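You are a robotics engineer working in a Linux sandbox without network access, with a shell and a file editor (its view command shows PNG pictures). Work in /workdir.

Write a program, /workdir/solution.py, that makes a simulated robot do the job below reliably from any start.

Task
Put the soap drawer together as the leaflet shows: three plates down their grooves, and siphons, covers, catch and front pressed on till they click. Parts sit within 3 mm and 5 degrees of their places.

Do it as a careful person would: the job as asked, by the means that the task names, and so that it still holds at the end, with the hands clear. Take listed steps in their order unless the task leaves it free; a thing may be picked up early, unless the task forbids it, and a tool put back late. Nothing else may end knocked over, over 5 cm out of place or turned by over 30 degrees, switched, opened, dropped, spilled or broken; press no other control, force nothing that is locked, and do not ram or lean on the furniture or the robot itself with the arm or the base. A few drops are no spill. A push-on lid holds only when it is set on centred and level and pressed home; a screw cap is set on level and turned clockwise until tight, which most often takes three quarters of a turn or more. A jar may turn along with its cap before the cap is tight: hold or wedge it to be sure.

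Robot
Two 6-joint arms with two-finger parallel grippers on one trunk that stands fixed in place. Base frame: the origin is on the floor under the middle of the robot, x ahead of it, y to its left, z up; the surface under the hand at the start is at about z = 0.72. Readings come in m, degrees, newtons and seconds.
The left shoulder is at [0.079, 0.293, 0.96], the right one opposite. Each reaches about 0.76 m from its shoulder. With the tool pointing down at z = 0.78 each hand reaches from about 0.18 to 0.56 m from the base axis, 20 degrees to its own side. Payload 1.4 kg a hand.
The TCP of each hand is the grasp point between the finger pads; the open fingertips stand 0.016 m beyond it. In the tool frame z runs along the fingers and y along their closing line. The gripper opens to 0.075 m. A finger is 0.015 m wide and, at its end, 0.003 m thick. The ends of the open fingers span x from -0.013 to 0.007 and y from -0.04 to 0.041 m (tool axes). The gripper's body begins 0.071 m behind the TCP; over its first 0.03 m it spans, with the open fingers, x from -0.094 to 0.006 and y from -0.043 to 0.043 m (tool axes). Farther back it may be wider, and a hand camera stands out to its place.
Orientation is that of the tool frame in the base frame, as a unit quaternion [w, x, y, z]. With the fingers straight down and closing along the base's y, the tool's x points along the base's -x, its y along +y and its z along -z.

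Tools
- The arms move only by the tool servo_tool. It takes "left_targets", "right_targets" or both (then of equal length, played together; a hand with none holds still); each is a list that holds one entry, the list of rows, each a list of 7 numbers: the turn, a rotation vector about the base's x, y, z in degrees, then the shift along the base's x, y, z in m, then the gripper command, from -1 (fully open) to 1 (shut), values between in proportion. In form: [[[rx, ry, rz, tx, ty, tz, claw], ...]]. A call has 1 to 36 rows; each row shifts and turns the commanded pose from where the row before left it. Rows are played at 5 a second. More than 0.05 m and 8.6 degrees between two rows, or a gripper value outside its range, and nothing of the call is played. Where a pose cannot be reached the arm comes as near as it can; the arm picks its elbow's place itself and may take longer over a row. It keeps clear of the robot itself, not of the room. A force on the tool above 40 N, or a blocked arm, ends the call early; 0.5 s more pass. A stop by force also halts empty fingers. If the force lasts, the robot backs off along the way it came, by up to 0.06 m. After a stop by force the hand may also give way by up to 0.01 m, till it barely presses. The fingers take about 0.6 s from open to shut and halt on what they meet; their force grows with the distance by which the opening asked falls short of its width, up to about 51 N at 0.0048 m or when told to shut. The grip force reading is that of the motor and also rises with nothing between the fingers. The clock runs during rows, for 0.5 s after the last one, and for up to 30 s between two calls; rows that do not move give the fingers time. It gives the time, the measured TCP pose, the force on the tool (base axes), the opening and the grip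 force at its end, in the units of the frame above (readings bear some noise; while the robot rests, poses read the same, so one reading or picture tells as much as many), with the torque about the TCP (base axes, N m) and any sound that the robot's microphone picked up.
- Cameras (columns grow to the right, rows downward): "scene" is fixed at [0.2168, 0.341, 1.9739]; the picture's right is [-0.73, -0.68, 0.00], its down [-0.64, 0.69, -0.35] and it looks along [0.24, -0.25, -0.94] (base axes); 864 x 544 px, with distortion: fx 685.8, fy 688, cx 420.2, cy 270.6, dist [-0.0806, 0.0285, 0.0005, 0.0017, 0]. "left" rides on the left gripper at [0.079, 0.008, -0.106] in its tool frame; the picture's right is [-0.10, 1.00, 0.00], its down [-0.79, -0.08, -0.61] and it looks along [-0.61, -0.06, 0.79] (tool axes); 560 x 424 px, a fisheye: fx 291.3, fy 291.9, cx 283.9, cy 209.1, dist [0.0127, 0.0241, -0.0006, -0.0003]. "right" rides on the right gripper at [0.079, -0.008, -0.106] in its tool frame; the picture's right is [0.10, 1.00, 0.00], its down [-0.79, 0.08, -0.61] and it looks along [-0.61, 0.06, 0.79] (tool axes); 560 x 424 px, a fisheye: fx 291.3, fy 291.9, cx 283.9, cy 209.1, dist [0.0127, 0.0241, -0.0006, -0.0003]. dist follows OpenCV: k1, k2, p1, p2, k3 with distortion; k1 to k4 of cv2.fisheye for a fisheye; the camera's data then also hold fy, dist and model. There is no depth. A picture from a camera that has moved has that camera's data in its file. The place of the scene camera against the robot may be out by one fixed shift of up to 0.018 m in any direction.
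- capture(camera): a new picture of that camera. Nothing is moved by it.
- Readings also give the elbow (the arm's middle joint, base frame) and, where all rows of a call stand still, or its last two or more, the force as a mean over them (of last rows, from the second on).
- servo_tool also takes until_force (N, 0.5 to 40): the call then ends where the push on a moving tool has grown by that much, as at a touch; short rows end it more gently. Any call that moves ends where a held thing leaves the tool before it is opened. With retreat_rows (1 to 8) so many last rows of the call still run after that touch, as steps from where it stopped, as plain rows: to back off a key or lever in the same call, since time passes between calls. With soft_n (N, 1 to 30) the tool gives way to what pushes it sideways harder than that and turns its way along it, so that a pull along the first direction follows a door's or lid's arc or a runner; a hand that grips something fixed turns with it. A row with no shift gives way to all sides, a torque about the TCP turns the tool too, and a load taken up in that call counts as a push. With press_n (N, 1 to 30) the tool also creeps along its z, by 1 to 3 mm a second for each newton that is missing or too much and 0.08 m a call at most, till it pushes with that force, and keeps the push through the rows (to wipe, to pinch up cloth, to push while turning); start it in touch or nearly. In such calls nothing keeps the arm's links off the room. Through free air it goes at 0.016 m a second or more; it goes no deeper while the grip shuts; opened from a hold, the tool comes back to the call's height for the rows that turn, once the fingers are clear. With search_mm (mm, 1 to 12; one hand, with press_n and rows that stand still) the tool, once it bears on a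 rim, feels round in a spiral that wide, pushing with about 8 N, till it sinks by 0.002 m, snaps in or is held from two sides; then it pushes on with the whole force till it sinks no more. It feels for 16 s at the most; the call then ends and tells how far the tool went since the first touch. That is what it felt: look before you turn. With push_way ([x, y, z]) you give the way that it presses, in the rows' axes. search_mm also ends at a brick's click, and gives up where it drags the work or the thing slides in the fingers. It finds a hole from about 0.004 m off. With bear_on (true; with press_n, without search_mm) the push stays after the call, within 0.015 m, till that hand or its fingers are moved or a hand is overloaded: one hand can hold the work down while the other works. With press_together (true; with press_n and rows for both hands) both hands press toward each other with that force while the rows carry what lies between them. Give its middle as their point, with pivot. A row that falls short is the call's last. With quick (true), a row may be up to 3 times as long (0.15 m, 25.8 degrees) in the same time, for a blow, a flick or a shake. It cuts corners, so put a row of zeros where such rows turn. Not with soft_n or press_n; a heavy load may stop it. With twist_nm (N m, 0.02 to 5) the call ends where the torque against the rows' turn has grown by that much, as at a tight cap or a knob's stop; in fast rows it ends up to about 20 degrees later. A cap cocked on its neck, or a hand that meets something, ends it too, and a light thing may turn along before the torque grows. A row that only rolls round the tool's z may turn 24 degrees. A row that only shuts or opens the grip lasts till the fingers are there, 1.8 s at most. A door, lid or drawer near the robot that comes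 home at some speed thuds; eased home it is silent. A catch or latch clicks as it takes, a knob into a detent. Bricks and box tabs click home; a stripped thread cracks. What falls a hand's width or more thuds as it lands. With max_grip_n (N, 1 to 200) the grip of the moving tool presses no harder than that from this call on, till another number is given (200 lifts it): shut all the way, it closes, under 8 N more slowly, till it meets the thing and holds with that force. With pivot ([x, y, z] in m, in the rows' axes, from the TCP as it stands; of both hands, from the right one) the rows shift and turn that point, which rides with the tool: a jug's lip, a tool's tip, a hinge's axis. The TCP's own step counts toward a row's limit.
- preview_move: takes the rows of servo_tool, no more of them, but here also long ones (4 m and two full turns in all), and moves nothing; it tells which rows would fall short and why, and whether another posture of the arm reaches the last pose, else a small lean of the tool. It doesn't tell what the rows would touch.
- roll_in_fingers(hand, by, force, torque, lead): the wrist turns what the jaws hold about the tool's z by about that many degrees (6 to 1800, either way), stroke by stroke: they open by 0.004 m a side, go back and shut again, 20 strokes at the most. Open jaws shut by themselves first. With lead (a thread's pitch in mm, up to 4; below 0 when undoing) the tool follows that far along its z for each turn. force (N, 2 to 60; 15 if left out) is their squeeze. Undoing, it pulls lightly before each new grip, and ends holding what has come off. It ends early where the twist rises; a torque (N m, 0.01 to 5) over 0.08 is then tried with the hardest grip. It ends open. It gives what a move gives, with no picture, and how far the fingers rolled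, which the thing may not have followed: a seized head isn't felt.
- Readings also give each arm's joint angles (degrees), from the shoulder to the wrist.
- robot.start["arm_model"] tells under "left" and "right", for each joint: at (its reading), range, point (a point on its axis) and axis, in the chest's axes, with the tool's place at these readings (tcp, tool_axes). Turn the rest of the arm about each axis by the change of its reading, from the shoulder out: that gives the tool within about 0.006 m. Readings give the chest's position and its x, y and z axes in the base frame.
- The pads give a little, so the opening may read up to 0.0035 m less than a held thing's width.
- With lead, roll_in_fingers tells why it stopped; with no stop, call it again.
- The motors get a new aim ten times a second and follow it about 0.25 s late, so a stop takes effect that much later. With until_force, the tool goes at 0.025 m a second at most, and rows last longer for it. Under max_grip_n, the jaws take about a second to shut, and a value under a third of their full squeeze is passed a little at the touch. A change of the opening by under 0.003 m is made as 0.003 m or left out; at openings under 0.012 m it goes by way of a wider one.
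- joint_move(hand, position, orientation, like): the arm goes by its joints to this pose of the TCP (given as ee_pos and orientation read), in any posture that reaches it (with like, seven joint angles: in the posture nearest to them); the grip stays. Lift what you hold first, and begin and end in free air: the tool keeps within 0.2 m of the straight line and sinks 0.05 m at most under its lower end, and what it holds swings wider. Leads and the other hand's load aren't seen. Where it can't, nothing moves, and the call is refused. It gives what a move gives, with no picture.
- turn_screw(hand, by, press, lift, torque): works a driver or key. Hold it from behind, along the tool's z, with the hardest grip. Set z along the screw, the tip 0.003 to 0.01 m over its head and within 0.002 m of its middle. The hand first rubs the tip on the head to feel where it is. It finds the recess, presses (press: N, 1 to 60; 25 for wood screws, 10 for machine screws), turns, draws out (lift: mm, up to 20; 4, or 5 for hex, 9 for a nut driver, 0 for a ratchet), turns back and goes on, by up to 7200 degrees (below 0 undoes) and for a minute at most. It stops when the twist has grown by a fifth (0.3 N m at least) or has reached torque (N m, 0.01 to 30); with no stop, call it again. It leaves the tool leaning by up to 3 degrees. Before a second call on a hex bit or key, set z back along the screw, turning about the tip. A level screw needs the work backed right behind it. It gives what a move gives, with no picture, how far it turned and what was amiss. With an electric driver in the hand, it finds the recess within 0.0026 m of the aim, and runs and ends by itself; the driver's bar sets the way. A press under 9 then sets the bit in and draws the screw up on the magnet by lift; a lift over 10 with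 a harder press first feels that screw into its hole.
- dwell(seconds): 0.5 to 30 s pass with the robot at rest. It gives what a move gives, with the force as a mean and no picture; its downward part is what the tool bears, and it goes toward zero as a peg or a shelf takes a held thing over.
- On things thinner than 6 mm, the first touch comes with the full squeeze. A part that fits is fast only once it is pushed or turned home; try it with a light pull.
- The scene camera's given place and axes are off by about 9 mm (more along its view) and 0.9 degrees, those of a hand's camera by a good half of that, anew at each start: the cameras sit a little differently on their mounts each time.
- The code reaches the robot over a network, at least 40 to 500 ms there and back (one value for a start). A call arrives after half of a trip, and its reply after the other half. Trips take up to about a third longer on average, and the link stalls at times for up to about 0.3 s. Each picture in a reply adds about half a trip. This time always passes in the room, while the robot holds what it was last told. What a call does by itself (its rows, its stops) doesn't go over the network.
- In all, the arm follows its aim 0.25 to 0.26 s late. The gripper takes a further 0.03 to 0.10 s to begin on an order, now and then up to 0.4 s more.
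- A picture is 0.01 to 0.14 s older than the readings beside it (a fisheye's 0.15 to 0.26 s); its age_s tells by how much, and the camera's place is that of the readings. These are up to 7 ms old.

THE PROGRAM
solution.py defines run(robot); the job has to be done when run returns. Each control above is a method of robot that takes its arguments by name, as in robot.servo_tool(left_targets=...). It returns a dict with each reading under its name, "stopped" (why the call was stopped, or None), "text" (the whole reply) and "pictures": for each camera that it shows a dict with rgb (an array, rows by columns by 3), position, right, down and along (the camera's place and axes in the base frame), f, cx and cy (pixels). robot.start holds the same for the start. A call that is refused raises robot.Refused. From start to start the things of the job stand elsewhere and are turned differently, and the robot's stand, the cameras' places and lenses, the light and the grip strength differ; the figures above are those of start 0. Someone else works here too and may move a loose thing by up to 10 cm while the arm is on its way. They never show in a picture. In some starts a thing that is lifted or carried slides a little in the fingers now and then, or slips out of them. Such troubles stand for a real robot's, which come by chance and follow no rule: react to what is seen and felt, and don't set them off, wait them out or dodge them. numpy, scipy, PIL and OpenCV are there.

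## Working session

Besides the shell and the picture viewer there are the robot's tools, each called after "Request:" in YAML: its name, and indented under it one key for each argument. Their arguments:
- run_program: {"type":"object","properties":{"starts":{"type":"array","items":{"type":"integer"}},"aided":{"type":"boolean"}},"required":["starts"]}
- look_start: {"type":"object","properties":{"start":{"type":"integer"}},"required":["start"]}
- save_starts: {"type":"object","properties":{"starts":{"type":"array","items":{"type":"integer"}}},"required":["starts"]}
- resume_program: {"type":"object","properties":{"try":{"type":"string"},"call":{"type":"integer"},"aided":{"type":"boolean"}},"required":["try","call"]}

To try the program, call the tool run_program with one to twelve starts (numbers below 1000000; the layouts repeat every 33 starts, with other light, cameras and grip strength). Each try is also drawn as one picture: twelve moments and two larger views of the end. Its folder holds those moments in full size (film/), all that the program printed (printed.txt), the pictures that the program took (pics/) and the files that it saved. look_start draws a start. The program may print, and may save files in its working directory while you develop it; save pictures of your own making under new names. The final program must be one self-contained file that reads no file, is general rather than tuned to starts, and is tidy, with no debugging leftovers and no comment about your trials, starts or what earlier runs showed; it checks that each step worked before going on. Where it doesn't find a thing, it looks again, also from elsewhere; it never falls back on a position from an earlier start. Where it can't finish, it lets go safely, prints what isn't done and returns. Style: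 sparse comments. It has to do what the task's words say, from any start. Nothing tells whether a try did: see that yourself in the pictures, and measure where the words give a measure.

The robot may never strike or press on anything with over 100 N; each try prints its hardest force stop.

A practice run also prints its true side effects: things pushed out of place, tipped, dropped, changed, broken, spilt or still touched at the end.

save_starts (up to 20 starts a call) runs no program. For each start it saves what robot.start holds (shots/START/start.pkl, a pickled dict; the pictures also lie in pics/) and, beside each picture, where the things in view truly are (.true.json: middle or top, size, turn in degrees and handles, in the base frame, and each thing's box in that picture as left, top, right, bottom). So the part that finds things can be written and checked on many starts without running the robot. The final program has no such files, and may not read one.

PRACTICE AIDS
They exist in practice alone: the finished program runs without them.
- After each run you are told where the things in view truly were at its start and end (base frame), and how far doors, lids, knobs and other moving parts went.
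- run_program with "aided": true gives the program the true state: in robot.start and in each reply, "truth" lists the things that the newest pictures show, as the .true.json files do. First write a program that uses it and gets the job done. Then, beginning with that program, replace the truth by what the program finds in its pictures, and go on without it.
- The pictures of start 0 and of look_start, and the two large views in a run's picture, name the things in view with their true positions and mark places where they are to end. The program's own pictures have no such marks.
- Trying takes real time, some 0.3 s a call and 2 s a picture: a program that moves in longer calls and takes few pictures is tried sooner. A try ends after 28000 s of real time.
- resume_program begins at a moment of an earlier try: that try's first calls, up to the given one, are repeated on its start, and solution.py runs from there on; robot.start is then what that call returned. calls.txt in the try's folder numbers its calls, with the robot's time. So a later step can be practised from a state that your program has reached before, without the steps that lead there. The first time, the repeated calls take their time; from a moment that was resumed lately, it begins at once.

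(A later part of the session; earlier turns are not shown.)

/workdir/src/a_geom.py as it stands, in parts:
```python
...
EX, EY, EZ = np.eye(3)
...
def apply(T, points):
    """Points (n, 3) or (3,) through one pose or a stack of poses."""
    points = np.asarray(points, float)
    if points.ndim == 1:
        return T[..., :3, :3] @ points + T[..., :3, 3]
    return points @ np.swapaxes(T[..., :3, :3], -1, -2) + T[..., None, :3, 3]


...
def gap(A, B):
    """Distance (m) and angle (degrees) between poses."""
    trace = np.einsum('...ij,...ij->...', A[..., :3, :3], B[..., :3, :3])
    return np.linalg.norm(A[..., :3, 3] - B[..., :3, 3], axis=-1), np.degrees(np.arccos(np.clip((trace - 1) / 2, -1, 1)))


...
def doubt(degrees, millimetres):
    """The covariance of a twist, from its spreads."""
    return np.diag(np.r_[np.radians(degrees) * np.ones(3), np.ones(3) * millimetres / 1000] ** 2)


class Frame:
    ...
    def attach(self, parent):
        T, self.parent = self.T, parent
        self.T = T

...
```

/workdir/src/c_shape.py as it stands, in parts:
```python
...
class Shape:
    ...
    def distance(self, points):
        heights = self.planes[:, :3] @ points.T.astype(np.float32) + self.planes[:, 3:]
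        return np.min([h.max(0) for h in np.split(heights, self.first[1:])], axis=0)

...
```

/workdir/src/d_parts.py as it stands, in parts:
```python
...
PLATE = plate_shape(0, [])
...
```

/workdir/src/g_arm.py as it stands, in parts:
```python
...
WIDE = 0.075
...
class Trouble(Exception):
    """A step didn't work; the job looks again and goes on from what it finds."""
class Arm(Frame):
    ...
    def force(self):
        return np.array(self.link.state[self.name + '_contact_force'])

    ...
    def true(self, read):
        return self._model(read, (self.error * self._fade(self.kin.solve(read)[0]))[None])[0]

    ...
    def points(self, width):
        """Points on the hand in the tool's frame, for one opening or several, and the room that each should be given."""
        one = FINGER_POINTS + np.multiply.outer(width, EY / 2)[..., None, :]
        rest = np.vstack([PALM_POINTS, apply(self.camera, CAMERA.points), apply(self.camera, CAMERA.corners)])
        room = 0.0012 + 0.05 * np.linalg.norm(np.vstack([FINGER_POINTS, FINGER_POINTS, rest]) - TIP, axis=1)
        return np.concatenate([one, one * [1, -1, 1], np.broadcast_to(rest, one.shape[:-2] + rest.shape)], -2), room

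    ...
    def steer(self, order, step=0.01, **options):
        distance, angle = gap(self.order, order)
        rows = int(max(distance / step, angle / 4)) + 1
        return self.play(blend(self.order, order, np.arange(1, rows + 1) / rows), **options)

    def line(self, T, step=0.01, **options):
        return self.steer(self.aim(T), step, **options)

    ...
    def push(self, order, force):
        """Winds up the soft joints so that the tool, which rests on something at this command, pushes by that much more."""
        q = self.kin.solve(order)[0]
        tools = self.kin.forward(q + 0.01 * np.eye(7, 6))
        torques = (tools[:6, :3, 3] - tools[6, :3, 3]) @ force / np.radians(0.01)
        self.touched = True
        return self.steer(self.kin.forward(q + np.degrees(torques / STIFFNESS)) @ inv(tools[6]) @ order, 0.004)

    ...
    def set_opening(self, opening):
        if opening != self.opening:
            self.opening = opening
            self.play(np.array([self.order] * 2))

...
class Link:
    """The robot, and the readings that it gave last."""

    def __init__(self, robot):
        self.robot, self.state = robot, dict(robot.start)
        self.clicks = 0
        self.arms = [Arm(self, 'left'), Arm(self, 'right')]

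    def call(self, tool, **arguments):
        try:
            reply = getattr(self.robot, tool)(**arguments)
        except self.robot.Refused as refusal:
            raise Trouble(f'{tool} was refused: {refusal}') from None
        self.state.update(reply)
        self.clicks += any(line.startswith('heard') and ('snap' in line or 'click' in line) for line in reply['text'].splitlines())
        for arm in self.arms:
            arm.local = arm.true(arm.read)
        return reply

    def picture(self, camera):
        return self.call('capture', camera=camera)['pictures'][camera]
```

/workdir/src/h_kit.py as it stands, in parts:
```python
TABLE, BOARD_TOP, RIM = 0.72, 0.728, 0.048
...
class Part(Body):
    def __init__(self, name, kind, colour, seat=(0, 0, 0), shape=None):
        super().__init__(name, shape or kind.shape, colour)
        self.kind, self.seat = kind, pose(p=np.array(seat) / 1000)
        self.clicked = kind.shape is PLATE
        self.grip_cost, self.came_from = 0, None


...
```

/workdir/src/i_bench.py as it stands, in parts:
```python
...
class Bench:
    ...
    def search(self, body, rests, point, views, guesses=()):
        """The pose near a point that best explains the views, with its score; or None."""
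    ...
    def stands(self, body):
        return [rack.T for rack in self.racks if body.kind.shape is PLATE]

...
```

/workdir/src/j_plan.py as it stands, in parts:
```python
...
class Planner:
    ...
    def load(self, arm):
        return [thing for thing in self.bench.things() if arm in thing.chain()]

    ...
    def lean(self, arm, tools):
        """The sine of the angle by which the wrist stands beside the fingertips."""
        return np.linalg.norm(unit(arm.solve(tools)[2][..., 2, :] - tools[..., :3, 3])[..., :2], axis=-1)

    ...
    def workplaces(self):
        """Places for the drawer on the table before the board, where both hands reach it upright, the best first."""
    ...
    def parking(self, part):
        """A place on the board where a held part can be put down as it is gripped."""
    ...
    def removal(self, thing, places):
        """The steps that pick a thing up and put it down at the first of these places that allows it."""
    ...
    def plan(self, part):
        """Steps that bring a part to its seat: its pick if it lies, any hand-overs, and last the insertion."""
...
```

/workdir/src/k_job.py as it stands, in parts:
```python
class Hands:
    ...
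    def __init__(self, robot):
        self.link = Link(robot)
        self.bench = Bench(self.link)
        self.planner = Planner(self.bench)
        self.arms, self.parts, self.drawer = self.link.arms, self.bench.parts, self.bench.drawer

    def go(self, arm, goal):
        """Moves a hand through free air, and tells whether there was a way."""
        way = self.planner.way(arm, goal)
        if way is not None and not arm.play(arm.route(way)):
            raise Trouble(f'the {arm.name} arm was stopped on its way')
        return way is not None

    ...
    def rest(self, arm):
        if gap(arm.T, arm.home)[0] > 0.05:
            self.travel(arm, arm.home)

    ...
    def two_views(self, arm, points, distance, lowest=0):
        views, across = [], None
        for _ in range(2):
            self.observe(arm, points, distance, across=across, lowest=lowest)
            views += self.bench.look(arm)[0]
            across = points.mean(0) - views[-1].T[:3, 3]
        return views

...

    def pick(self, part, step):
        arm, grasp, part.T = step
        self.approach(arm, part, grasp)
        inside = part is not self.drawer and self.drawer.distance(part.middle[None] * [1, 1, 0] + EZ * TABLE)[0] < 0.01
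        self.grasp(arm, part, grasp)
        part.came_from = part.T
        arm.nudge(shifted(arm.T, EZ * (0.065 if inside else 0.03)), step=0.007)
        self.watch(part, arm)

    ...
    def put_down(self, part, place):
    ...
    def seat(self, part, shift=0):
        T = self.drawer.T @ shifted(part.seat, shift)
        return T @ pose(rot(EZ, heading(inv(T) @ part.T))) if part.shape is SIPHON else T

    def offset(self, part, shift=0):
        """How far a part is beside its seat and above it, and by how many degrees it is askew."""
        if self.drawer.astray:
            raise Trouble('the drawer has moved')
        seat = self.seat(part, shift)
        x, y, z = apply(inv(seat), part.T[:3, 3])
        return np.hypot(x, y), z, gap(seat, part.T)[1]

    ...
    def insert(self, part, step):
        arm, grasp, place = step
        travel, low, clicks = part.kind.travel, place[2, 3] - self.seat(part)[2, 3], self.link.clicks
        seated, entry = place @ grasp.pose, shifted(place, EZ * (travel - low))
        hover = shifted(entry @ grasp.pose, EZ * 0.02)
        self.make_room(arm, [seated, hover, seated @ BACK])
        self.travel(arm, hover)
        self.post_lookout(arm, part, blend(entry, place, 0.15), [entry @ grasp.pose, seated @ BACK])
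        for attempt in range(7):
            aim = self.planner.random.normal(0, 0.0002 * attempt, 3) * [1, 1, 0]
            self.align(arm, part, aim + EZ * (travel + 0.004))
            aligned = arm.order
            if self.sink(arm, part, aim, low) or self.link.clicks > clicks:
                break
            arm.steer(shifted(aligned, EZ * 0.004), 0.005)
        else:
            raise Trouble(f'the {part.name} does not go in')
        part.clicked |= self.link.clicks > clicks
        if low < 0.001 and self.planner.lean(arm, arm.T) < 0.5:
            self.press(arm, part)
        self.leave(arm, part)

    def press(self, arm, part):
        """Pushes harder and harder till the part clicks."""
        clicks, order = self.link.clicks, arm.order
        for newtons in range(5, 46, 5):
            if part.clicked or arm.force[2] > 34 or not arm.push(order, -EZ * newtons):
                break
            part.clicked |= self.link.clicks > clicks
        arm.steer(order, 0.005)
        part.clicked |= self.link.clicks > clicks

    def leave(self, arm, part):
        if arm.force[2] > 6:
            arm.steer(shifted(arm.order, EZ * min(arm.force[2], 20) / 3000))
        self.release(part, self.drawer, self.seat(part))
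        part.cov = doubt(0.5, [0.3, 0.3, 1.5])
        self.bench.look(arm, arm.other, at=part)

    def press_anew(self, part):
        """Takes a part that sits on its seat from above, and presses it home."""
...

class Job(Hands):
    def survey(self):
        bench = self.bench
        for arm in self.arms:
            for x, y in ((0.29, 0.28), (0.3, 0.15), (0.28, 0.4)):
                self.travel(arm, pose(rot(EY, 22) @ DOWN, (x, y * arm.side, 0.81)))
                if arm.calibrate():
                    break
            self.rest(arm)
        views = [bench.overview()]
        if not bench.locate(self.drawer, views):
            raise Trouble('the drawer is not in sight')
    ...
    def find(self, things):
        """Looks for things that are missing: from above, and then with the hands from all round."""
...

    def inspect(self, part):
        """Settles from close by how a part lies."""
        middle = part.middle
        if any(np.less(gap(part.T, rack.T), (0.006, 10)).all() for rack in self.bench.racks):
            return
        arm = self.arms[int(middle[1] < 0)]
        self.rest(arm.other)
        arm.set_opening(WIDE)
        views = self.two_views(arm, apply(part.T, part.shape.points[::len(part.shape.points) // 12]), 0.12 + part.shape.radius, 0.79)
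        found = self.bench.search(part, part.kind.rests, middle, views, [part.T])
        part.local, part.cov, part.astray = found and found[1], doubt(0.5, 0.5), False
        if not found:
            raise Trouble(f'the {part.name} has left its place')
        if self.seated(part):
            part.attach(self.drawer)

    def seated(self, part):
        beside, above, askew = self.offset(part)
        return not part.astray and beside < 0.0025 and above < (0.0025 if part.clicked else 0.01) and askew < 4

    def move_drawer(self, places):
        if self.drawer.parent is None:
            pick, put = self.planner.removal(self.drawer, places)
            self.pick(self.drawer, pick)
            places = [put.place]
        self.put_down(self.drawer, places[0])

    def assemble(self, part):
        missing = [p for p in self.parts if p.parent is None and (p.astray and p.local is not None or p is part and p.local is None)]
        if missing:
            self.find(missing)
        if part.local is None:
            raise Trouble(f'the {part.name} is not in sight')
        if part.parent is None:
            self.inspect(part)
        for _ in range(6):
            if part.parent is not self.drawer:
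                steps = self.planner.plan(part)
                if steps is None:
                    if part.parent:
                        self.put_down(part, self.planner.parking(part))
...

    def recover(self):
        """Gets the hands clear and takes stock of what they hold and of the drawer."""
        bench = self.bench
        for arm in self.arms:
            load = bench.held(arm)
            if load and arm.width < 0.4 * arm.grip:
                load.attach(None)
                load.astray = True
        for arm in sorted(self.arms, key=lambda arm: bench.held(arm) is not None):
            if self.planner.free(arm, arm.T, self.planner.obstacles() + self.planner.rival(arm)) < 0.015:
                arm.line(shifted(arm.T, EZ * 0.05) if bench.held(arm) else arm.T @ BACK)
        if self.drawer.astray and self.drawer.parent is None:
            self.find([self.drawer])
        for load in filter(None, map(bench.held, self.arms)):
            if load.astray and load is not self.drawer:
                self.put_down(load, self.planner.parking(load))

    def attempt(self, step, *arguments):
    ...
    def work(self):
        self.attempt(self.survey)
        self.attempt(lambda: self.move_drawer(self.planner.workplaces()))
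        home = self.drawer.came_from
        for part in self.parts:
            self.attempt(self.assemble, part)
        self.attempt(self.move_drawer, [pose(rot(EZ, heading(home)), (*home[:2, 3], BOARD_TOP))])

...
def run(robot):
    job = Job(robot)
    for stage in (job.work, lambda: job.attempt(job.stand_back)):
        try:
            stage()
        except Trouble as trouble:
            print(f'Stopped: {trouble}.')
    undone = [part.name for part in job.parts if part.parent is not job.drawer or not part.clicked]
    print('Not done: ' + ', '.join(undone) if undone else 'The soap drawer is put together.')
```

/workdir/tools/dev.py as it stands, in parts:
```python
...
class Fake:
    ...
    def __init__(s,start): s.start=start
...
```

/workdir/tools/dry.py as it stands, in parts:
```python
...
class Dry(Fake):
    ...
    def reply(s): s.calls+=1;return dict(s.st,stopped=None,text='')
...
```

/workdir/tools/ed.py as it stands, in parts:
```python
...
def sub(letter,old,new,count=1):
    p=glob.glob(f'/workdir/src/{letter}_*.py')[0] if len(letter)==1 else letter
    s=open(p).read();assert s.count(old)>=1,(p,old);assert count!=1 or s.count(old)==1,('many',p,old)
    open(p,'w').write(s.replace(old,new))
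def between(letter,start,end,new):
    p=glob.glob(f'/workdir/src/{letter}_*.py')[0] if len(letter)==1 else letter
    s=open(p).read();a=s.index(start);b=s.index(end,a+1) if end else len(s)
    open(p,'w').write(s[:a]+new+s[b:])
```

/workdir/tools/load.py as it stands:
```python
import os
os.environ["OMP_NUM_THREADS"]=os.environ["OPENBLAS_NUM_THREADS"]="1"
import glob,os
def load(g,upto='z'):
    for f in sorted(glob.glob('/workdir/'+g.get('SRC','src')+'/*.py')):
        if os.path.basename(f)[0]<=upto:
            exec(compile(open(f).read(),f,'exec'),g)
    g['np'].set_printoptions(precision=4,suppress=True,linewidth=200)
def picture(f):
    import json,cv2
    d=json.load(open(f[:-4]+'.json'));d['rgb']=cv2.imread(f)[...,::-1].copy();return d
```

```bash
cd /workdir && cat src/a_geom.py src/b_kin.py src/c_shape.py src/d_parts.py src/e_view.py; cat exp/dbg.py; cat tools/dry.py
```

```text
import itertools
from collections import namedtuple

import cv2
import numpy as np
from scipy.linalg import block_diag
from scipy.optimize import least_squares
from scipy.spatial import ConvexHull
from scipy.spatial.transform import Rotation

EX, EY, EZ = np.eye(3)


def unit(v):
    v = np.asarray(v, float)
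    return v / np.maximum(np.linalg.norm(v, axis=-1, keepdims=True), 1e-12)


def rot(axis, degrees):
    return Rotation.from_rotvec(np.multiply.outer(np.radians(degrees), unit(axis))).as_matrix()


def exp_rot(v):
    return Rotation.from_rotvec(v).as_matrix()


def log_rot(R):
    return Rotation.from_matrix(R).as_rotvec()


def facing(z):
    """Axes whose third points this way."""
    z = unit(z)
    x = unit(np.cross(np.eye(3)[np.abs(z).argmin()], z))
    return np.stack([x, np.cross(z, x), z], 1)


def pose(R=np.eye(3), p=(0, 0, 0)):
    R, p = np.asarray(R, float), np.asarray(p, float)
    T = np.zeros(np.broadcast_shapes(R.shape[:-2], p.shape[:-1]) + (4, 4))
    T[..., :3, :3], T[..., :3, 3], T[..., 3, 3] = R, p, 1
    return T


def inv(T):
    Rt = np.swapaxes(T[..., :3, :3], -1, -2)
    return pose(Rt, -(Rt @ T[..., :3, 3:])[..., 0])


def apply(T, points):
    """Points (n, 3) or (3,) through one pose or a stack of poses."""
    points = np.asarray(points, float)
    if points.ndim == 1:
        return T[..., :3, :3] @ points + T[..., :3, 3]
    return points @ np.swapaxes(T[..., :3, :3], -1, -2) + T[..., None, :3, 3]


def shifted(T, by):
    return pose(T[..., :3, :3], T[..., :3, 3] + by)


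def gap(A, B):
    """Distance (m) and angle (degrees) between poses."""
    trace = np.einsum('...ij,...ij->...', A[..., :3, :3], B[..., :3, :3])
    return np.linalg.norm(A[..., :3, 3] - B[..., :3, 3], axis=-1), np.degrees(np.arccos(np.clip((trace - 1) / 2, -1, 1)))


def heading(T):
    return np.degrees(np.arctan2(T[1, 0], T[0, 0]))


def blend(A, B, s):
    turn = log_rot(B[:3, :3] @ A[:3, :3].T)
    return pose(exp_rot(np.multiply.outer(s, turn)) @ A[:3, :3], A[:3, 3] + np.multiply.outer(s, B[:3, 3] - A[:3, 3]))


def wrap(degrees):
    return (degrees + 180) % 360 - 180


def nudged(T, twist):
    return pose(exp_rot(twist[:3]) @ T[:3, :3], T[:3, 3] + twist[3:])


def twist_between(A, B):
    return np.r_[log_rot(B[:3, :3] @ A[:3, :3].T), B[:3, 3] - A[:3, 3]]


def doubt(degrees, millimetres):
    """The covariance of a twist, from its spreads."""
    return np.diag(np.r_[np.radians(degrees) * np.ones(3), np.ones(3) * millimetres / 1000] ** 2)


class Frame:
    """A pose with its covariance, both against the frame that it rides on, if any."""

    def __init__(self, local=None, parent=None):
        self.local, self.parent, self.cov = local, parent, doubt(0.1, 0.1)

    @property
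    def T(self):
        return self.local if self.parent is None else self.parent.T @ self.local

    @T.setter
    def T(self, T):
        self.local = T if self.parent is None else inv(self.parent.T) @ T

    def attach(self, parent):
        T, self.parent = self.T, parent
        self.T = T

    def loosen(self, degrees, millimetres, centre=None):
        """Adds doubt, for turns about a point of the parent frame."""
        lever = np.eye(6)
        if centre is not None:
            lever[3:, :3] = np.cross(np.eye(3), self.local[:3, 3] - centre).T
        self.cov = self.cov + lever @ doubt(degrees, millimetres) @ lever.T

    def chain(self):
        return [self] + (self.parent.chain() if self.parent else [])
class Kinematics:
    """Closed-form kinematics of one arm: a turning base, three parallel hinges and a two-axis wrist."""

    def __init__(self, model, chest):
        keep = [0, 1, 3, 4, 5, 6]
        self.at = np.array(model['at'])[keep]
        self.range = np.array(model['range'])[keep]
        self.point = np.array(model['point'])[keep] + chest
        self.axis = unit(np.array(model['axis'])[keep])
        self.tool = pose(Rotation.from_matrix(np.array(model['tool_axes']).T).as_matrix(), np.array(model['tcp']) + chest)
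        P, A = self.point, self.axis
        wrist = P[4] + A[4] * ((P[5] - P[4]) @ A[4])
        self.wrist = apply(inv(self.tool), wrist)
        self.shoulder = np.linalg.norm((P[1] - P[0])[:2]), P[1][2]
        self.links = [np.linalg.norm(b - a) for a, b in ((P[1], P[2]), (P[2], P[3]), (P[3], wrist))]
        self.zero = self._angles(self.tool)[0]
        self.sign = np.sign(wrap(self._angles(self.forward(self.at + 1))[0] - self.zero))

    def forward(self, q):
        T = np.eye(4)
        for point, axis, turn in zip(self.point, self.axis, np.moveaxis(q - self.at, -1, 0)):
            R = rot(axis, turn)
            T = T @ pose(R, point - R @ point)
        return T @ self.tool

    def _angles(self, T):
        upper, fore, short = self.links
        x, z = T[..., :3, 0], T[..., :3, 2]
        wrist = apply(T, self.wrist)
        out = unit((wrist - self.point[0]) * [1, 1, 0])
        side = np.cross(EZ, out)
        dot = lambda a, b: (a * b).sum(-1)
        link = unit(z - side * dot(z, side)[..., None])
        hinge = wrist - short * link
        r, h = dot(hinge - self.point[0], out) - self.shoulder[0], hinge[..., 2] - self.shoulder[1]
        d = np.hypot(r, h)
        lift = np.arctan2(h, r) + np.arccos(np.clip((upper ** 2 + d ** 2 - fore ** 2) / (2 * upper * d), -1, 1))
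        bend = np.arccos(np.clip((d ** 2 - upper ** 2 - fore ** 2) / (2 * upper * fore), -1, 1))
        pitch = np.arctan2(dot(link, out), -link[..., 2])
        pin = np.cross(side, link)
        angles = np.stack([np.arctan2(out[..., 1], out[..., 0]), lift, bend, pitch - lift + bend,
                           np.arcsin(np.clip(dot(z, side), -1, 1)), np.arctan2(dot(np.cross(pin, x), z), dot(pin, x))], -1)
        elbow = (self.point[0] * [1, 1, 0] + out * (self.shoulder[0] + upper * np.cos(lift))[..., None]
                 + EZ * (self.shoulder[1] + upper * np.sin(lift))[..., None])
        return np.degrees(angles), upper + fore - d, np.stack([elbow, hinge, wrist], -2)

    def solve(self, T, offset=np.zeros(6)):
        """Joint angles, room to the nearest limit (degrees, below 0 if out of reach) and the arm's bends."""
        angles, slack, bends = self._angles(T)
        middle = self.range.mean(1)
        q = middle + wrap(self.at + self.sign * (angles - self.zero) - middle)
        room = np.minimum(q - offset - self.range[:, 0], self.range[:, 1] - q + offset).min(-1)
        bend = angles[..., 2] - max(0, self.sign[2] * offset[2])
        return q, np.minimum(room, np.where(slack > 0, bend, 1000 * slack) - 10), bends
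def box(x0, x1, y0, y1, z0, z1):
    return np.array(list(itertools.product((x0, x1), (y0, y1), (z0, z1))), float)


def rounded(x0, x1, y0, y1, z0, z1, radius):
    core = box(x0 + radius, x1 - radius, y0 + radius, y1 - radius, z0 + radius, z1 - radius)
    bulges = np.full((3, 3), 0.27) + 0.73 * np.eye(3), np.full((3, 3), 0.73) - 0.46 * np.eye(3)
    return np.vstack([core + radius * np.sign(core - core.mean(0)) * b for b in np.vstack(bulges)])


def cylinder(radius, z0, z1, x=0, y=0, sides=24):
    a = np.arange(sides) * 2 * np.pi / sides
    return np.array([(x + radius * np.cos(t), y + radius * np.sin(t), z) for z in (z0, z1) for t in a])


def prism(outline, y0, y1):
    return np.array([(x, y, z) for y in (y0, y1) for x, z in outline], float)


class Shape:
    """A union of convex pieces, given by their corners in millimetres, with points along its edges."""

    def __init__(self, pieces, step=2.0, holes=()):
        self.pieces = [np.asarray(p, float) / 1000 for p in pieces]
        self.corners, self.step = np.vstack(self.pieces), step / 1000
        self.low, self.high = self.corners.min(0), self.corners.max(0)
        self.middle, self.radius = (self.low + self.high) / 2, np.linalg.norm(self.high - self.low) / 2
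        planes, rows, count = [], [], 0
        for piece in self.pieces:
            hull = ConvexHull(piece)
            planes.append(np.unique(hull.equations.round(7), axis=0))
            for f, (simplex, others) in enumerate(zip(hull.simplices, hull.neighbors)):
                for k, g in enumerate(others):
                    m, n = hull.equations[f, :3], hull.equations[g, :3]
                    if f < g and m @ n < 0.9999:
                        i, j = np.delete(simplex, k)
                        if np.cross(m, n) @ (piece[j] - piece[i]) < 0:
                            i, j = j, i
                        parts = max(1, round(np.linalg.norm(piece[j] - piece[i]) * 1000 / step))
                        rows += [(count + i, count + j, (s + 0.5) / parts, *m, *n) for s in range(parts)]
            count += len(piece)
        self.planes = np.vstack(planes).astype(np.float32)
        self.first = np.cumsum([0] + [len(p) for p in planes[:-1]])
        rows = np.array(rows)
        a, b, m, n = self.corners[rows[:, 0].astype(int)], self.corners[rows[:, 1].astype(int)], rows[:, 3:6], rows[:, 6:9]
        points, along = a + rows[:, 2:3] * (b - a), unit(b - a)
        probes = (m + 0.3 * np.cross(m, along), n - 0.3 * np.cross(n, along), unit(m + n))
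        free = np.all([self.distance(points + 1e-4 * p) > 0 for p in probes], axis=0)
        self.points, self.along, self.faces = points[free], along[free], np.stack([m, n], 1)[free]
        self.solid = len(self.points)
        out = cylinder(1, 0, 0, sides=36)[:36]
        self.holes = [(radius * out + [x, 0, z]) / 1000 for x, z, radius in holes]
        for hole in self.holes:
            self.points = np.vstack([self.points, hole])
            self.along = np.vstack([self.along, np.cross(EZ, -out)])
            self.faces = np.vstack([self.faces, np.stack([0 * out + EZ, -out], 1)])

    def distance(self, points):
        heights = self.planes[:, :3] @ points.T.astype(np.float32) + self.planes[:, 3:]
        return np.min([h.max(0) for h in np.split(heights, self.first[1:])], axis=0)

    def hit(self, origin, rays):
        """The multiple of each ray at which it first enters the shape."""
        out = np.full(len(rays), np.inf)
        way = self.middle - origin
        ahead = rays @ way
        near = np.maximum(ahead, 0) ** 2 > (way @ way - self.radius ** 2) * (rays * rays).sum(1)
        if near.any():
            rate = self.planes[:, :3] @ rays[near].T.astype(np.float32) + np.float32(1e-12)
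            t = -(self.planes[:, :3] @ origin.astype(np.float32) + self.planes[:, 3])[:, None] / rate
            enter = np.array([e.max(0) for e in np.split(np.where(rate < 0, t, 0), self.first[1:])])
            leave = np.array([e.min(0) for e in np.split(np.where(rate > 0, t, 1e9), self.first[1:])])
            out[near] = np.where(enter < leave, enter, np.inf).min(0)
        return out
def drawer_pieces():
    pieces = [box(-95, 95, -66, 66, 0, 3), box(-1.5, 1.5, -66, -9, 0, 48), box(95, 115, 13, 41, 0, 36),
              np.vstack([box(102.7, 109.3, 21.8, 32.2, 36, 48), box(104.4, 107.6, 23.5, 30.5, 36, 50)])]
    pieces += [box(-95, 95, y - 1.5, y + 1.5, 0, 48) for y in (-64.5, -9.5, 64.5)]
    pieces += [box(x - 1.5, x + 1.5, -66, 66, 0, 48) for x in (-93.5, 93.5)]
    pieces += [np.vstack([cylinder(5, 0, 36, x, -37), cylinder(3.6, 0, 37.5, x, -37)]) for x in POSTS]
    for x, s, y in itertools.product(GROOVES, (-1, 1), (-8, 58)):
        pieces.append(prism([(x + s * d, z) for d, z in ((1.9, 0), (5.5, 0), (5.5, 46), (4.6, 46), (1.9, 43.3))], y, y + 5))
    for y in (-42, 42):
        pieces += [box(-102, -99, y - 8, y + 8, 0, 43), box(-102, -95, y - 2.5, y + 2.5, 0, 43)]
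    return pieces


def front_pieces():
    pieces = [rounded(-4.8, 5, -76, 76, 0, 68, 2), rounded(-16.7, -12.5, -40, 40, 0, 24, 1.2), box(-16, -4.8, -40, 40, 0, 5)]
    for y, s in itertools.product((-42, 42), (-1, 1)):
        pieces += [box(5, 12, y + 9 * s, y + 12 * s, 0, 46), box(9, 12, y + 3.6 * s, y + 12 * s, 0, 46)]
    return pieces


def plate_shape(gap, legs):
    pieces = [box(-1.6, 1.6, -35, 35, gap, 44), rounded(-2.4, 2.4, -13.8, 13.8, 43, 64, 1)]
    return Shape(pieces + [box(-1.6, 1.6, y - half, y + half, 0, gap + 1) for y, half in legs])


# Millimetres. Every part's axes are those of the drawer once it is home: x to the back, y to the left, z up.
GROOVES, POSTS = (-34, 18, 70), (-26.5, 66.5)
DRAWER = Shape(drawer_pieces(), 3)
BOARD = Shape([box(-156, 156, -326, 326, -0.3, 0.5)], 8)
PLATE = plate_shape(0, [])
GATE = plate_shape(5.4, [(-31, 4), (31, 4)])
COMB = plate_shape(32, [(-31, 4), (31, 4)] + [(y, 1.6) for y in range(-21, 22, 7)])
COVER = Shape([box(-45.8, 45.8, -27.5, 27.5, 5.7, 9), rounded(-3.9, 1.1, -13, 13, 7, 25, 1)]
              + [np.vstack([box(-44, 44, 23 * s, 25.8 * s, 2.5, 5.7), box(-44, 44, 23 * s, 24 * s, 0, 5.7)]) for s in (-1, 1)],
              holes=[(20, 9, 10), (-24, 9, 13)])
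SIPHON = Shape([np.vstack([cylinder(8.55, 0, 55.2), cylinder(7, 0, 57)]),
                np.vstack([cylinder(13.1, 33.6, 34.8), cylinder(8, 32.2, 36.2)])], 1.5)
CATCH = Shape([prism([(7.45, 0), (-7.45, 0), (-7.45, 31.2), (-4, 31.2), (7.45, 21.6)], -9.45, 9.45)], 1)
FRONT = Shape(front_pieces(), 2.5)
RACK = Shape([box(2.3 * s, 8.5 * s, -38, 38, 0, 12) for s in (-1, 1)], 4)
PEG = Shape([cylinder(4.6, 0, 12.8)])
RACKS, PEGS = ((-71.5, -149.7), (-71.5, -261.7), (-14.5, -204.7)), ((-9.5, 140), (-9.5, 202))
SLAB = Shape([box(-160, 160, -330, 330, -50, 0)], 100)
LEAFLET = Shape([box(185, 400, -300, 300, 0, 280)], 100)
LAUNDRY = Shape([box(-130, 200, -650, -385, 0, 100)], 100)
def white_balance(picture):
    """Gains that take out a camera's colour cast, judged by the green of the board."""
    small = cv2.resize(np.asarray(picture['rgb'], np.float32), None, fx=0.25, fy=0.25, interpolation=cv2.INTER_AREA)
    h, s, v = np.moveaxis(cv2.cvtColor(small, cv2.COLOR_RGB2HSV), -1, 0)
    green = small[(h > 75) & (h < 150) & (s > 0.2) & (s < 0.5) & (v > 20) & (v < 140)]
    if len(green) < 150:
        return np.ones(3)
    return np.clip(np.array([0.7, 1, 0.765]) / np.median(green / green[:, 1:2], axis=0), 0.75, 1.35)


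class View(Frame):
    """One picture, its lens and the camera's pose."""

    def __init__(self, picture, gain=1):
        self.rgb = np.float32(gain) * np.asarray(picture['rgb'], np.float32)
        self.size = np.array(self.rgb.shape[1::-1])
        self.focal = np.array([picture['f'], picture.get('fy', picture['f'])])
        self.centre = np.array([picture['cx'], picture['cy']])
        self.dist = np.array(picture.get('dist', np.zeros(5)), float)
        self.fisheye = picture.get('model') == 'fisheye'
        axes = np.stack([picture['right'], picture['down'], picture['along']], 1)
        super().__init__(pose(Rotation.from_matrix(axes).as_matrix(), picture['position']))
        self.robot = []

    def lens(self, p):
        k = self.dist
        if self.fisheye:
            r = np.maximum(np.hypot(p[..., 0], p[..., 1]), 1e-9)
            t = np.minimum(np.arctan2(r, p[..., 2]), 1.7)
            s = t * t
            xy = p[..., :2] * (t * (1 + s * (k[0] + s * (k[1] + s * (k[2] + s * k[3])))) / r)[..., None]
        else:
            x, y = np.moveaxis(p[..., :2] / np.maximum(p[..., 2:], 1e-3), -1, 0)
            s = x * x + y * y
            g = 1 + s * (k[0] + s * (k[1] + s * k[4]))
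            xy = np.stack([x * g + 2 * k[2] * x * y + k[3] * (s + 2 * x * x),
                           y * g + k[2] * (s + 2 * y * y) + 2 * k[3] * x * y], -1)
        return xy * self.focal + self.centre

    def project(self, points):
        T = self.T
        return self.lens((points - T[:3, 3]) @ T[:3, :3])

    def rays(self, pixels):
        xy = ((np.asarray(pixels, float) - self.centre) / self.focal).reshape(-1, 1, 2)
        xy = (cv2.fisheye if self.fisheye else cv2).undistortPoints(xy, np.eye(3), self.dist).reshape(-1, 2)
        return unit(np.c_[xy, np.ones(len(xy))]) @ self.T[:3, :3].T

    def on_level(self, pixels, z):
        rays = self.rays(pixels)
        return self.T[:3, 3] + rays * ((z - self.T[2, 3]) / np.minimum(rays[:, 2:], -1e-3))

    def inside(self, pixels, border=3):
        return ((pixels >= border) & (pixels <= self.size - 1 - border)).all(-1)


def sample(image, pixels):
    grid = pixels.reshape(len(pixels), -1, 2).astype(np.float32)
    values = cv2.remap(image, grid, None, cv2.INTER_LINEAR, borderMode=cv2.BORDER_REPLICATE)
    return values.reshape(pixels.shape[:-1] + image.shape[2:])
import pickle,os,time,sys
np.set_printoptions(precision=1,suppress=True,linewidth=200)
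def overlay(view,bodies,scale=2,hands=False):
    im=cv2.resize((255*np.clip(view.rgb[...,::-1]/255,0,1)**.7).astype(np.uint8),None,fx=scale,fy=scale,interpolation=cv2.INTER_CUBIC)
    for b in list(bodies)+(view.robot if hands else []):
        e=Edges(view,b,list(bodies)+view.robot,most=3000)
        if not len(e.index): continue
        if b.colour: e.search(2);r=e.residuals()[0];p=apply(b.T,b.shape.points[e.index]);W=e.weight
        else: p=apply(b.T,b.shape.points[e.index]);r=W=np.zeros(len(p))
        for uv,w,m in zip(view.project(p),W,r):
            cv2.circle(im,tuple(((uv+.5)*scale*16-8).astype(int)),8,(0,255,255) if not b.colour else (0,255,0) if w>.12 and abs(m)<1.2 else (255,0,255),-1,cv2.LINE_AA,4)
    return im
N=[0];PICS={};T0=time.time()
def fmt(T): return f'{T[:3,3]*1e3} {np.degrees(log_rot(T[:3,:3]))}'
def say(*a): print(f'[{N[0]}|{time.time()-T0:.0f}]',*a)
_call=Link.call
def call(self,tool,**k):
    N[0]+=1
    r=_call(self,tool,**k)
    if tool=='capture': PICS.update(r['pictures'])
    extra=[l for l in r['text'].split('\n') if not l.startswith(('stops so far','clock','left_','right_','chest','left joints','right joints'))] if tool!='capture' else []
    if extra: say(tool,extra)
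    return r
Link.call=call
_look=Bench.look
def look(self,*arms,**k):
    os.makedirs('ov',exist_ok=True)
    before=[a.T for a in arms];t=time.process_time()
    _settle=self.settle
    def settle(arms,views,at=None):
        robot,self.link.robot=self.link.robot,None;del self.settle
        state=self.link.state;self.link.state={k:v for k,v in state.items() if k!='pictures'}
        try:
            D=dict(n=N[0],at=at and at.name,board=self.board.local,arms={a.name:dict(local=a.local,cov=a.cov,camera=a.camera,gain=a.gain,error=a.error,error_cov=a.error_cov,seen_at=a.seen_at,order=a.order,opening=a.opening) for a in self.arms},state=self.link.state,
              things={b.name:(b.local,b.cov,b.parent and b.parent.name) for b in self.things()},looking=[a.name for a in arms],pics={a.name:dict(PICS[a.name],rgb=cv2.imencode('.png',np.asarray(PICS[a.name]['rgb']))[1]) for a in arms},scene=self.scene.local,clicked={p.name:p.clicked for p in self.parts})
            pickle.dump(D,open(f'ov/{N[0]:04d}.pkl','wb'))
        finally: self.link.robot=robot;self.link.state=state
        try: return _settle(arms,views,at)
        finally:
            for a,v in zip(arms,views): cv2.imwrite(f'ov/{N[0]:04d}_{a.name}.jpg',overlay(v,[self.board]+self.things()))
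    self.settle=settle
    views,groups=_look(self,*arms,**k)
    for a,v,b in zip(arms,views,before):
        d=twist_between(b,a.T)
        say('look',a.name,'moved',d[3:]*1e3,np.degrees(d[:3]),' '.join(f'{e.body.name.split()[-1][:4]}:{m.share:.2f}/{m.due}' for e in groups if e.view is v for m in [match([e])] if m.due>15 and e.body.colour!='wood'),[p.name for p in self.parts if p.astray] or '',f'{time.process_time()-t:.1f}s')
    return views,groups
Bench.look=look
LOG=open('log.txt','w')
def say(*a): print(f'[{N[0]}|{time.time()-T0:.0f}]',*a,file=LOG,flush=True)
def traced(cls,name,show=None):
    f=getattr(cls,name)
    def g(self,*a,**k):
        if not show: say('>',name,*[x.name for x in a if hasattr(x,'name')])
        r=f(self,*a,**k)
        if show: say(name,show(self,r,*a,**k))
        return r
    setattr(cls,name,g)
for n in ('find','inspect','pick','hand_over','insert','press','rest','press_anew','move_drawer','put_down','recover'): traced(Job,n)
def gtxt(s): 
    T=s.place@s.grasp.pose
    return f"{s.arm.name} w{s.grasp.width*1e3:.0f} at{s.grasp.pose[:3,3]*1e3} z{(T[:3,2]).round(2).tolist()} xz{T[2,0]:.2f} room{s.arm.solve(T)[1]:.0f}"
traced(Planner,'plan',lambda s,r,*a: r and ' | '.join(gtxt(x) for x in r))
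traced(Planner,'removal',lambda s,r,*a: ' | '.join(gtxt(x) for x in r)+fmt(r[1].place))
traced(Job,'offset',lambda s,r,p,*a: fmt(inv(s.seat(p))@p.T)+' drawer '+fmt(s.drawer.T)+(f' F{p.parent.force} grip {fmt(p.local)}' if p.parent in s.arms else ''))
traced(Job,'sink',lambda s,r,*a: r)
traced(Bench,'contest',lambda s,r,t,*a: f'{t.name} {r[0]:.2f} '+(str(twist_between(t.local,r[1])*[57,57,57,1e3,1e3,1e3]) if t.local is not None else ''))
traced(Bench,'locate',lambda s,r,t,v: f'{t.name} {r and fmt(t.T)}')
traced(Job,'assemble',lambda s,r,p: 'DONE '+p.name+f' clicked {p.clicked} t={s.link.state["clock"]:.0f}')
def _init(self,*a): Exception.__init__(self,*a);say('TROUBLE',*a)
Trouble.__init__=_init
_ov=Bench.overview
def overview(self):
    v=_ov(self);os.makedirs('ov',exist_ok=True);cv2.imwrite(f'ov/{N[0]:04d}_scene.jpg',overlay(v,[self.board]+self.things()));return v
Bench.overview=overview
traced(Arm,'push',lambda s,r,read,f: f'{f} F{s.force} ')
traced(Arm,'set_opening',lambda s,r,o: f'{s.name} {o*1e3:.1f} -> {s.width*1e3:.1f}')
"""dry run of the motion planning on a layout: perfect robot, no pictures"""
from dev import *
import traceback
class Dry(Fake):
    def __init__(s,start):
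        s.start=start;s.st={k:v for k,v in start.items() if k.startswith(('left','right'))};s.want=0;s.rows=0;s.calls=0
    def reply(s): s.calls+=1;return dict(s.st,stopped=None,text='')
    def dwell(s,seconds): return s.reply()
    def servo_tool(s,**k):
        for n in ('left','right'):
            for r in k.get(n+'_targets',[[]])[0]:
                assert np.linalg.norm(r[:3])<8.6 and np.linalg.norm(r[3:6])<.05,r
                w,x,y,z=s.st[n+'_orientation'];x,y,z,w=(Rotation.from_rotvec(np.radians(r[:3]))*Rotation.from_quat([x,y,z,w])).as_quat()
                s.st[n+'_orientation']=[w,x,y,z];s.st[n+'_ee_pos']=np.array(s.st[n+'_ee_pos'])+r[3:6];s.rows+=1
                o=(1-r[6])/2*WIDE
                if o>0: s.st[n+'_grip_width']=o;s.st[n+'_shut']=False
                elif not s.st.get(n+'_shut'): s.st[n+'_grip_width']=s.want;s.st[n+'_shut']=True
        return s.reply()
def layout(n,seed=0):
    rng=np.random.default_rng(n+100*seed)
    st=pickle.load(open(f'/workdir/shots/{n}/start.pkl','rb'));rb=Dry(st);job=Job(rb);B=job.bench
    T={(t['name'],tuple(t['centre'])):t for f in glob.glob(f'/workdir/shots/{n}/pics/*.true.json') for t in json.load(open(f))['things']}.values()
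    c=[t for t in T if 'comb' in t['name']][0]['centre'];o=np.array([c[0]+.015,c[1]+.205,.728]);B.board.local=pose(p=o);B.drawer.local=pose(p=o+[-.045,0,0])
    nominal=[(-15,-205),(-72,-262),(-72,-150),(-10,140),(-10,202),(-103,223),(-103,135),(-110,292),(-133,-205)];T=list(T)
    for p,(x,y) in zip(job.parts,nominal):
        p.local=pose(p=o+[x/1e3,y/1e3,0]);ts=[t for t in T if p.name.split()[-1] in t['name'] and p.colour in t['name']]
        if ts:
            t=ts[0];T.remove(t)
            if t['tilt']>20:
                Rs=[R for R in p.kind.rests if abs(np.degrees(np.arccos(R[2,2]))-t['tilt'])<8] or p.kind.rests[1:]
                R=Rs[rng.integers(len(Rs))];R=rot(EZ,rng.uniform(0,360) if p.shape is not FRONT else t['yaw']+90)@R
                m=np.array(t['centre']);m[2]=B.level(m)-((p.shape.corners-p.shape.middle)@R[2]).min();p.local=pose(R,m-R@p.shape.middle)
    def look(*arms,at=None):
        job.looks+=len(arms);vs=[]
        for a in arms: v=View(st['pictures'][a.name]);v.local=a.T@a.camera;vs.append(v)
        return vs,[]
    job.looks=0;job.drawer.astray=False;B.look=look;B.search=lambda p,*a:(1,p.T)
    g=job.grasp
    def grasp(arm,part,gr,*h): rb.want=gr.width;return g(arm,part,gr,*h)
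    job.grasp=grasp
    def press(arm,part): part.clicked=True
    job.press=press
    return job,rb
def gtxt(s):
    T=s.place@s.grasp.pose
    return f"{s.arm.name[0]}{s.grasp.width*1e3:.0f}/{np.degrees(np.arccos(-T[2,2])):.0f}"
if __name__=='__main__':
    for n in map(int,sys.argv[1:]):
        job,rb=layout(n%33,n//33);t=time.time();out=[]
        for name in ('pick','hand_over','insert'):
            def wrapped(part,step,f=getattr(job,name),name=name): out.append((part.name.split()[-1][:3]+':' if name=='pick' else '')+gtxt(step));f(part,step)
            setattr(job,name,wrapped)
        try:
            for a in job.arms: job.rest(a)
            home=job.drawer.T;job.move_drawer(job.planner.workplaces())
            for p in job.parts: job.assemble(p)
            job.move_drawer([home])
            for a in job.arms: job.rest(a)
        except Trouble as e: out.append('TROUBLE '+str(e)+' '+'>'.join(f.name for f in traceback.extract_tb(e.__traceback__)[1:] if f.name!='wrapped'))
        print(n,' '.join(out),f'| {rb.rows} rows {rb.calls} calls {job.looks} pics {time.time()-t:.0f}s',flush=True)
```

```bash
cd /workdir/tools && cat > /tmp/e1.py <<'EOF'
from ed import *
sub('h','''        self.clicked = kind.shape is PLATE
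''','''        self.snaps, self.clicked = kind.shape is not PLATE, False
''')
sub('k','''        part.clicked |= self.link.clicks > clicks
        if low < 0.001 and self.planner.lean(arm, arm.T) < 0.5:''','''        part.clicked |= self.link.clicks > clicks
        if part.snaps and low < 0.001 and self.planner.lean(arm, arm.T) < 0.5:''')
between('k','    def inspect(self, part):','    def recover(self):','''    def inspect(self, part):
        """Settles from close by how a part lies."""
        bench, middle = self.bench, part.middle
        if any(np.less(gap(part.T, T), (0.006, 10)).all() for T in bench.stands(part)):
            return
        arm = self.arms[int(middle[1] < 0)]
        self.rest(arm.other)
        arm.set_opening(WIDE)
        views = self.two_views(arm, apply(part.T, part.shape.points[::len(part.shape.points) // 12]), 0.12 + part.shape.radius, 0.79)
        guesses = [T for T in (part.T, self.seat(part), *bench.stands(part)) if gap(T, part.T)[0] < 0.02]
        found = bench.search(part, part.kind.rests, middle, views, guesses)
        part.local, part.cov, part.astray = found and found[1], doubt(0.5, 0.5), False
        if not found:
            raise Trouble(f'the {part.name} has left its place')
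        if self.seated(part):
            part.attach(self.drawer)

    def seated(self, part):
        beside, above, askew = self.offset(part)
        return not part.astray and beside < 0.0025 and above < (0.01 if part.snaps else 0.0025) and askew < 4

    def move_drawer(self, places):
        if self.drawer.parent is None:
            pick, put = self.planner.removal(self.drawer, places)
            self.pick(self.drawer, pick)
            places = [put.place]
        self.put_down(self.drawer, places[0])

    def tend_drawer(self):
        """Keeps the drawer where both hands can work on it."""
        if self.workplace is None or self.drawer.parent or np.greater(gap(self.drawer.T, self.workplace), (0.035, 18)).any():
            self.move_drawer(self.planner.workplaces())
            self.workplace = self.drawer.T

    def assemble(self, part):
        if part.clicked:
            return
        missing = [p for p in self.parts if p.parent is None and (p.astray and p.local is not None or p is part and p.local is None)]
        if missing:
            self.find(missing)
        if part.local is None:
            raise Trouble(f'the {part.name} is not in sight')
        if part.parent is None:
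            if not self.over_drawer(part):
                self.tend_drawer()
            self.inspect(part)
        for _ in range(6):
            if part.parent is not self.drawer:
                steps = self.planner.plan(part)
                if steps is None:
                    if part.parent:
                        self.put_down(part, self.planner.parking(part))
                    raise Trouble(f'no way was found to bring the {part.name} to its place')
                (self.pick if part.parent is None else self.hand_over if len(steps) > 1 else self.insert)(part, steps[0])
        for _ in range(2):
            if part.snaps and not part.clicked and self.seated(part):
                self.press_anew(part)
        if not (part.clicked or self.seated(part)):
            if part.parent is self.drawer:
                part.attach(None)
                part.astray = False
            raise Trouble(f'the {part.name} does not sit right')

''')
sub('k','''        inside = part is not self.drawer and self.drawer.distance(part.middle[None] * [1, 1, 0] + EZ * TABLE)[0] < 0.01
''','''        inside = part is not self.drawer and self.over_drawer(part)
''')
sub('k','''    def pick(self, part, step):''','''    def over_drawer(self, part):
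        return self.drawer.distance(part.middle[None] * [1, 1, 0] + EZ * (BOARD_TOP + 0.001))[0] < 0.02

    def pick(self, part, step):''')
sub('k','''class Job(Hands):
''','''class Job(Hands):
    workplace = None

''')
sub('k','''        self.attempt(lambda: self.move_drawer(self.planner.workplaces()))
        home = self.drawer.came_from
''','''        home = self.drawer.T
        self.attempt(self.tend_drawer)
''')
EOF
python3 /tmp/e1.py 2>&1 || PYTHONPATH=. python3 /tmp/e1.py; grep -n "over_drawer" ../src/*.py; cat ed.py
```

```text
Traceback (most recent call last):
  File "/tmp/e1.py", line 1, in <module>
    from ed import *
ModuleNotFoundError: No module named 'ed'
../src/k_job.py:85:    def over_drawer(self, part):
../src/k_job.py:91:        inside = part is not self.drawer and self.over_drawer(part)
../src/k_job.py:299:            if not self.over_drawer(part):
import glob
def sub(letter,old,new,count=1):
    p=glob.glob(f'/workdir/src/{letter}_*.py')[0] if len(letter)==1 else letter
    s=open(p).read();assert s.count(old)>=1,(p,old);assert count!=1 or s.count(old)==1,('many',p,old)
    open(p,'w').write(s.replace(old,new))
def between(letter,start,end,new):
    p=glob.glob(f'/workdir/src/{letter}_*.py')[0] if len(letter)==1 else letter
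    s=open(p).read();a=s.index(start);b=s.index(end,a+1) if end else len(s)
    open(p,'w').write(s[:a]+new+s[b:])
```

```bash
cd /workdir/tools && cat > /tmp/e1.py <<'EOF'
from ed import *
sub('g','''    def __init__(self, robot):
        self.robot, self.state = robot, dict(robot.start)
        self.clicks = 0
''','''    def __init__(self, robot, on_click):
        self.robot, self.state, self.on_click = robot, dict(robot.start), on_click
''')
sub('g','''        self.clicks += any(line.startswith('heard') and ('snap' in line or 'click' in line) for line in reply['text'].splitlines())
        for arm in self.arms:
            arm.local = arm.true(arm.read)
''','''        for arm in self.arms:
            arm.local = arm.true(arm.read)
        if any(line.startswith('heard') and ('snap' in line or 'click' in line) for line in reply['text'].splitlines()):
            self.on_click()
''')
sub('k','''        self.link = Link(robot)
''','''        self.link = Link(robot, self.hear_click)
''')
sub('k','''    def go(self, arm, goal):''','''    def hear_click(self):
        for part in self.parts:
            part.clicked |= part.parent in self.arms and gap(part.T, self.seat(part))[0] < 0.03

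    def go(self, arm, goal):''')
sub('k','''        travel, low, clicks = part.kind.travel, place[2, 3] - self.seat(part)[2, 3], self.link.clicks
''','''        travel, low = part.kind.travel, place[2, 3] - self.seat(part)[2, 3]
''')
sub('k','''or self.link.clicks > clicks:
                break''','''or part.clicked:
                break''')
sub('k','''        part.clicked |= self.link.clicks > clicks
        if part.snaps and''','''        if part.snaps and''')
between('k','        clicks, order = self.link.clicks, arm.order','    def leave','''        order = arm.order
        for newtons in range(5, 46, 5):
            if part.clicked or arm.force[2] > 34 or not arm.push(order, -EZ * newtons):
                break
        arm.steer(order, 0.005)

''')
sub('k','''            if load and arm.width < 0.4 * arm.grip:
''','''            if load and load.clicked:
                self.leave(arm, load)
            elif load and arm.width < 0.4 * arm.grip:
''')
sub('k','''    undone = [part.name for part in job.parts if part.parent is not job.drawer or not part.clicked]''',
'''    undone = [part.name for part in job.parts if part.parent is not job.drawer or part.snaps and not part.clicked]''')
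EOF
PYTHONPATH=. python3 /tmp/e1.py; grep -n "clicks\|Link(" ../src/*.py *.py ../exp/dbg.py; grep -h "heard" ../runs/013_start1/log.txt; cat dev.py
```

```text
../src/k_job.py:5:        self.link = Link(robot, self.hear_click)
../src/k_job.py:189:        """Pushes harder and harder till the part clicks."""
[374|669] servo_tool ['heard: snap']
[477|901] servo_tool ['heard: snap']
[535|987] servo_tool ['heard: snap']
[587|1067] servo_tool ['heard: snap']
[665|1195] servo_tool ['heard: snap']
[734|1314] servo_tool ['heard: snap']
import sys,json,glob,pickle,time; sys.path.insert(0,'/workdir/tools')
from load import *; load(globals()); from mont import *
exec(open('/workdir/tools/overlay.py').read())
class Fake:
    class Refused(Exception): pass
    def __init__(s,start): s.start=start
def from_survey(d):
    D=pickle.load(open(d+'/survey.pkl','rb'));job=Job(Fake(D['start']));B=job.bench
    B.board.local=D['board'];B.drawer.local=D['drawer'];V=[];S=[*FINGERS,PALM,CAMERA,LIMB]
    for x in D['views']:
        v=View.__new__(View);v.__dict__.update(x);v.rgb=v.rgb.astype(np.float32)*np.float32([1.03,1,.98] if '008_' in d else 1);v.robot=[Body('r',S[i],None,T) for i,T in x['robot']];V.append(v)
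    return job,V
def from_look(f):
    """job and the views as they were just before a look was matched"""
    D=pickle.load(open(f,'rb'));d=f.split('/ov/')[0]
    st=dict(D['state'],pictures={c:picture(f'{d}/pics/000_{c}.png') for c in ('left','right','scene')})
    job=Job(Fake(st));B=job.bench;B.board.local=D['board'];names={b.name:b for b in [B.drawer,*B.parts,*B.arms]}
    for a in job.arms: a.__dict__.update(D['arms'][a.name])
    for n,(l,c,p) in D['things'].items(): b=names[n];b.local,b.cov,b.parent=l,c,names.get(p)
    V=[]
    for n in D['looking']:
        fs=[x for x in glob.glob(f'{d}/pics/*_{n}.png')];a=names[n];want=np.array(D['state'].get('pos_'+n,[0,0,0]))
        num=lambda x:int(x.split('/')[-1].split('_')[0])
        if 'pics' in D: pic=D['pics'][n];pic=dict(pic,rgb=cv2.imdecode(pic['rgb'],1))
        else: pic=picture(min(fs,key=lambda x:abs(num(x)-D['n'])))
        job.link.picture=lambda c:pic
        V.append(a.view())
    return job,[names[n] for n in D['looking']],V
def fmt(T): return f'{(T[:3,3]*1e3).round(1)} {np.degrees(log_rot(T[:3,:3])).round(1)}'
_Kind=Kind;_kinds={}
def Kind(shape,*a,**k):
    if id(shape) not in _kinds: _kinds[id(shape)]=_Kind(shape,*a,**k)
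    return _kinds[id(shape)]
def shares(G,v): return ' '.join(f'{e.body.name.split()[-1][:4]}:{m.share:.2f}/{m.due}' for e in G if e.view is v for m in [match([e])] if m.due>15)
def small(ims,cols,L): mont([cv2.resize(i,None,fx=1560/cols/i.shape[1],fy=1560/cols/i.shape[1],interpolation=cv2.INTER_AREA) for i in ims],cols,labels=L)
```

```bash
cd /workdir/tools && export OMP_NUM_THREADS=1 && (python3 dry.py 0 4 13 > /tmp/d1.txt 2>&1 & python3 dry.py 10 24 9 > /tmp/d2.txt 2>&1; wait; cat /tmp/d1.txt /tmp/d2.txt)
```

```text
0 dra:r58/23 dra:l58/30 com:r28/23 r28/23 div:r28/8 r28/8 gat:r28/8 r28/8 sip:l17/32 l17/53 sip:l17/37 l17/45 cov:l5/8 l5/8 cov:l5/8 l5/8 cat:l19/37 l19/53 fro:r68/15 l10/43 l10/8 dra:r58/23 | 2122 rows 222 calls 185 pics 22s
4 dra:r58/23 dra:l58/30 com:r28/23 r28/23 div:r28/8 r28/8 gat:r28/8 r28/8 sip:r17/30 l17/56 l17/15 sip:l17/15 r17/79 r17/30 cov:l5/8 l5/8 cov:l5/8 l5/8 cat:l15/0 r19/47 r19/30 fro:r10/8 r10/8 dra:r58/23 | 2102 rows 232 calls 193 pics 23s
13 dra:r58/23 dra:l58/30 com:r28/23 r28/23 div:r28/8 r28/8 gat:r28/8 r28/8 TROUBLE no way was found to bring the back siphon to its place assemble | 662 rows 75 calls 57 pics 6s
10 dra:r58/23 dra:r58/23 com:r28/23 r28/23 div:r28/8 r28/8 gat:r28/8 r28/8 sip:l17/30 r17/65 r17/15 sip:l17/3 r17/36 r17/15 cov:l5/8 l5/8 cov:l5/8 l5/8 cat:l19/8 l19/8 fro:r68/8 l10/63 l10/8 dra:r58/23 | 2076 rows 236 calls 199 pics 24s
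24 dra:r58/23 dra:l58/30 com:r28/23 r28/22 div:r28/8 r28/8 gat:r28/8 r28/8 sip:l17/52 l17/30 sip:l17/0 r17/65 r17/23 cov:l5/8 l5/8 cov:l5/8 l5/8 cat:l15/0 l15/0 fro:r68/30 l10/47 l10/15 dra:r58/23 | 1997 rows 219 calls 186 pics 20s
9 dra:r58/23 dra:l58/30 com:r28/23 r28/23 div:r28/8 r28/8 gat:r28/8 r28/8 sip:r17/27 l17/69 l17/15 sip:l17/29 l17/53 cov:l5/8 l5/8 cov:l5/8 l5/8 cat:l19/0 r19/70 r19/0 fro:r10/8 r10/8 dra:r58/23 | 2051 rows 225 calls 186 pics 21s
```

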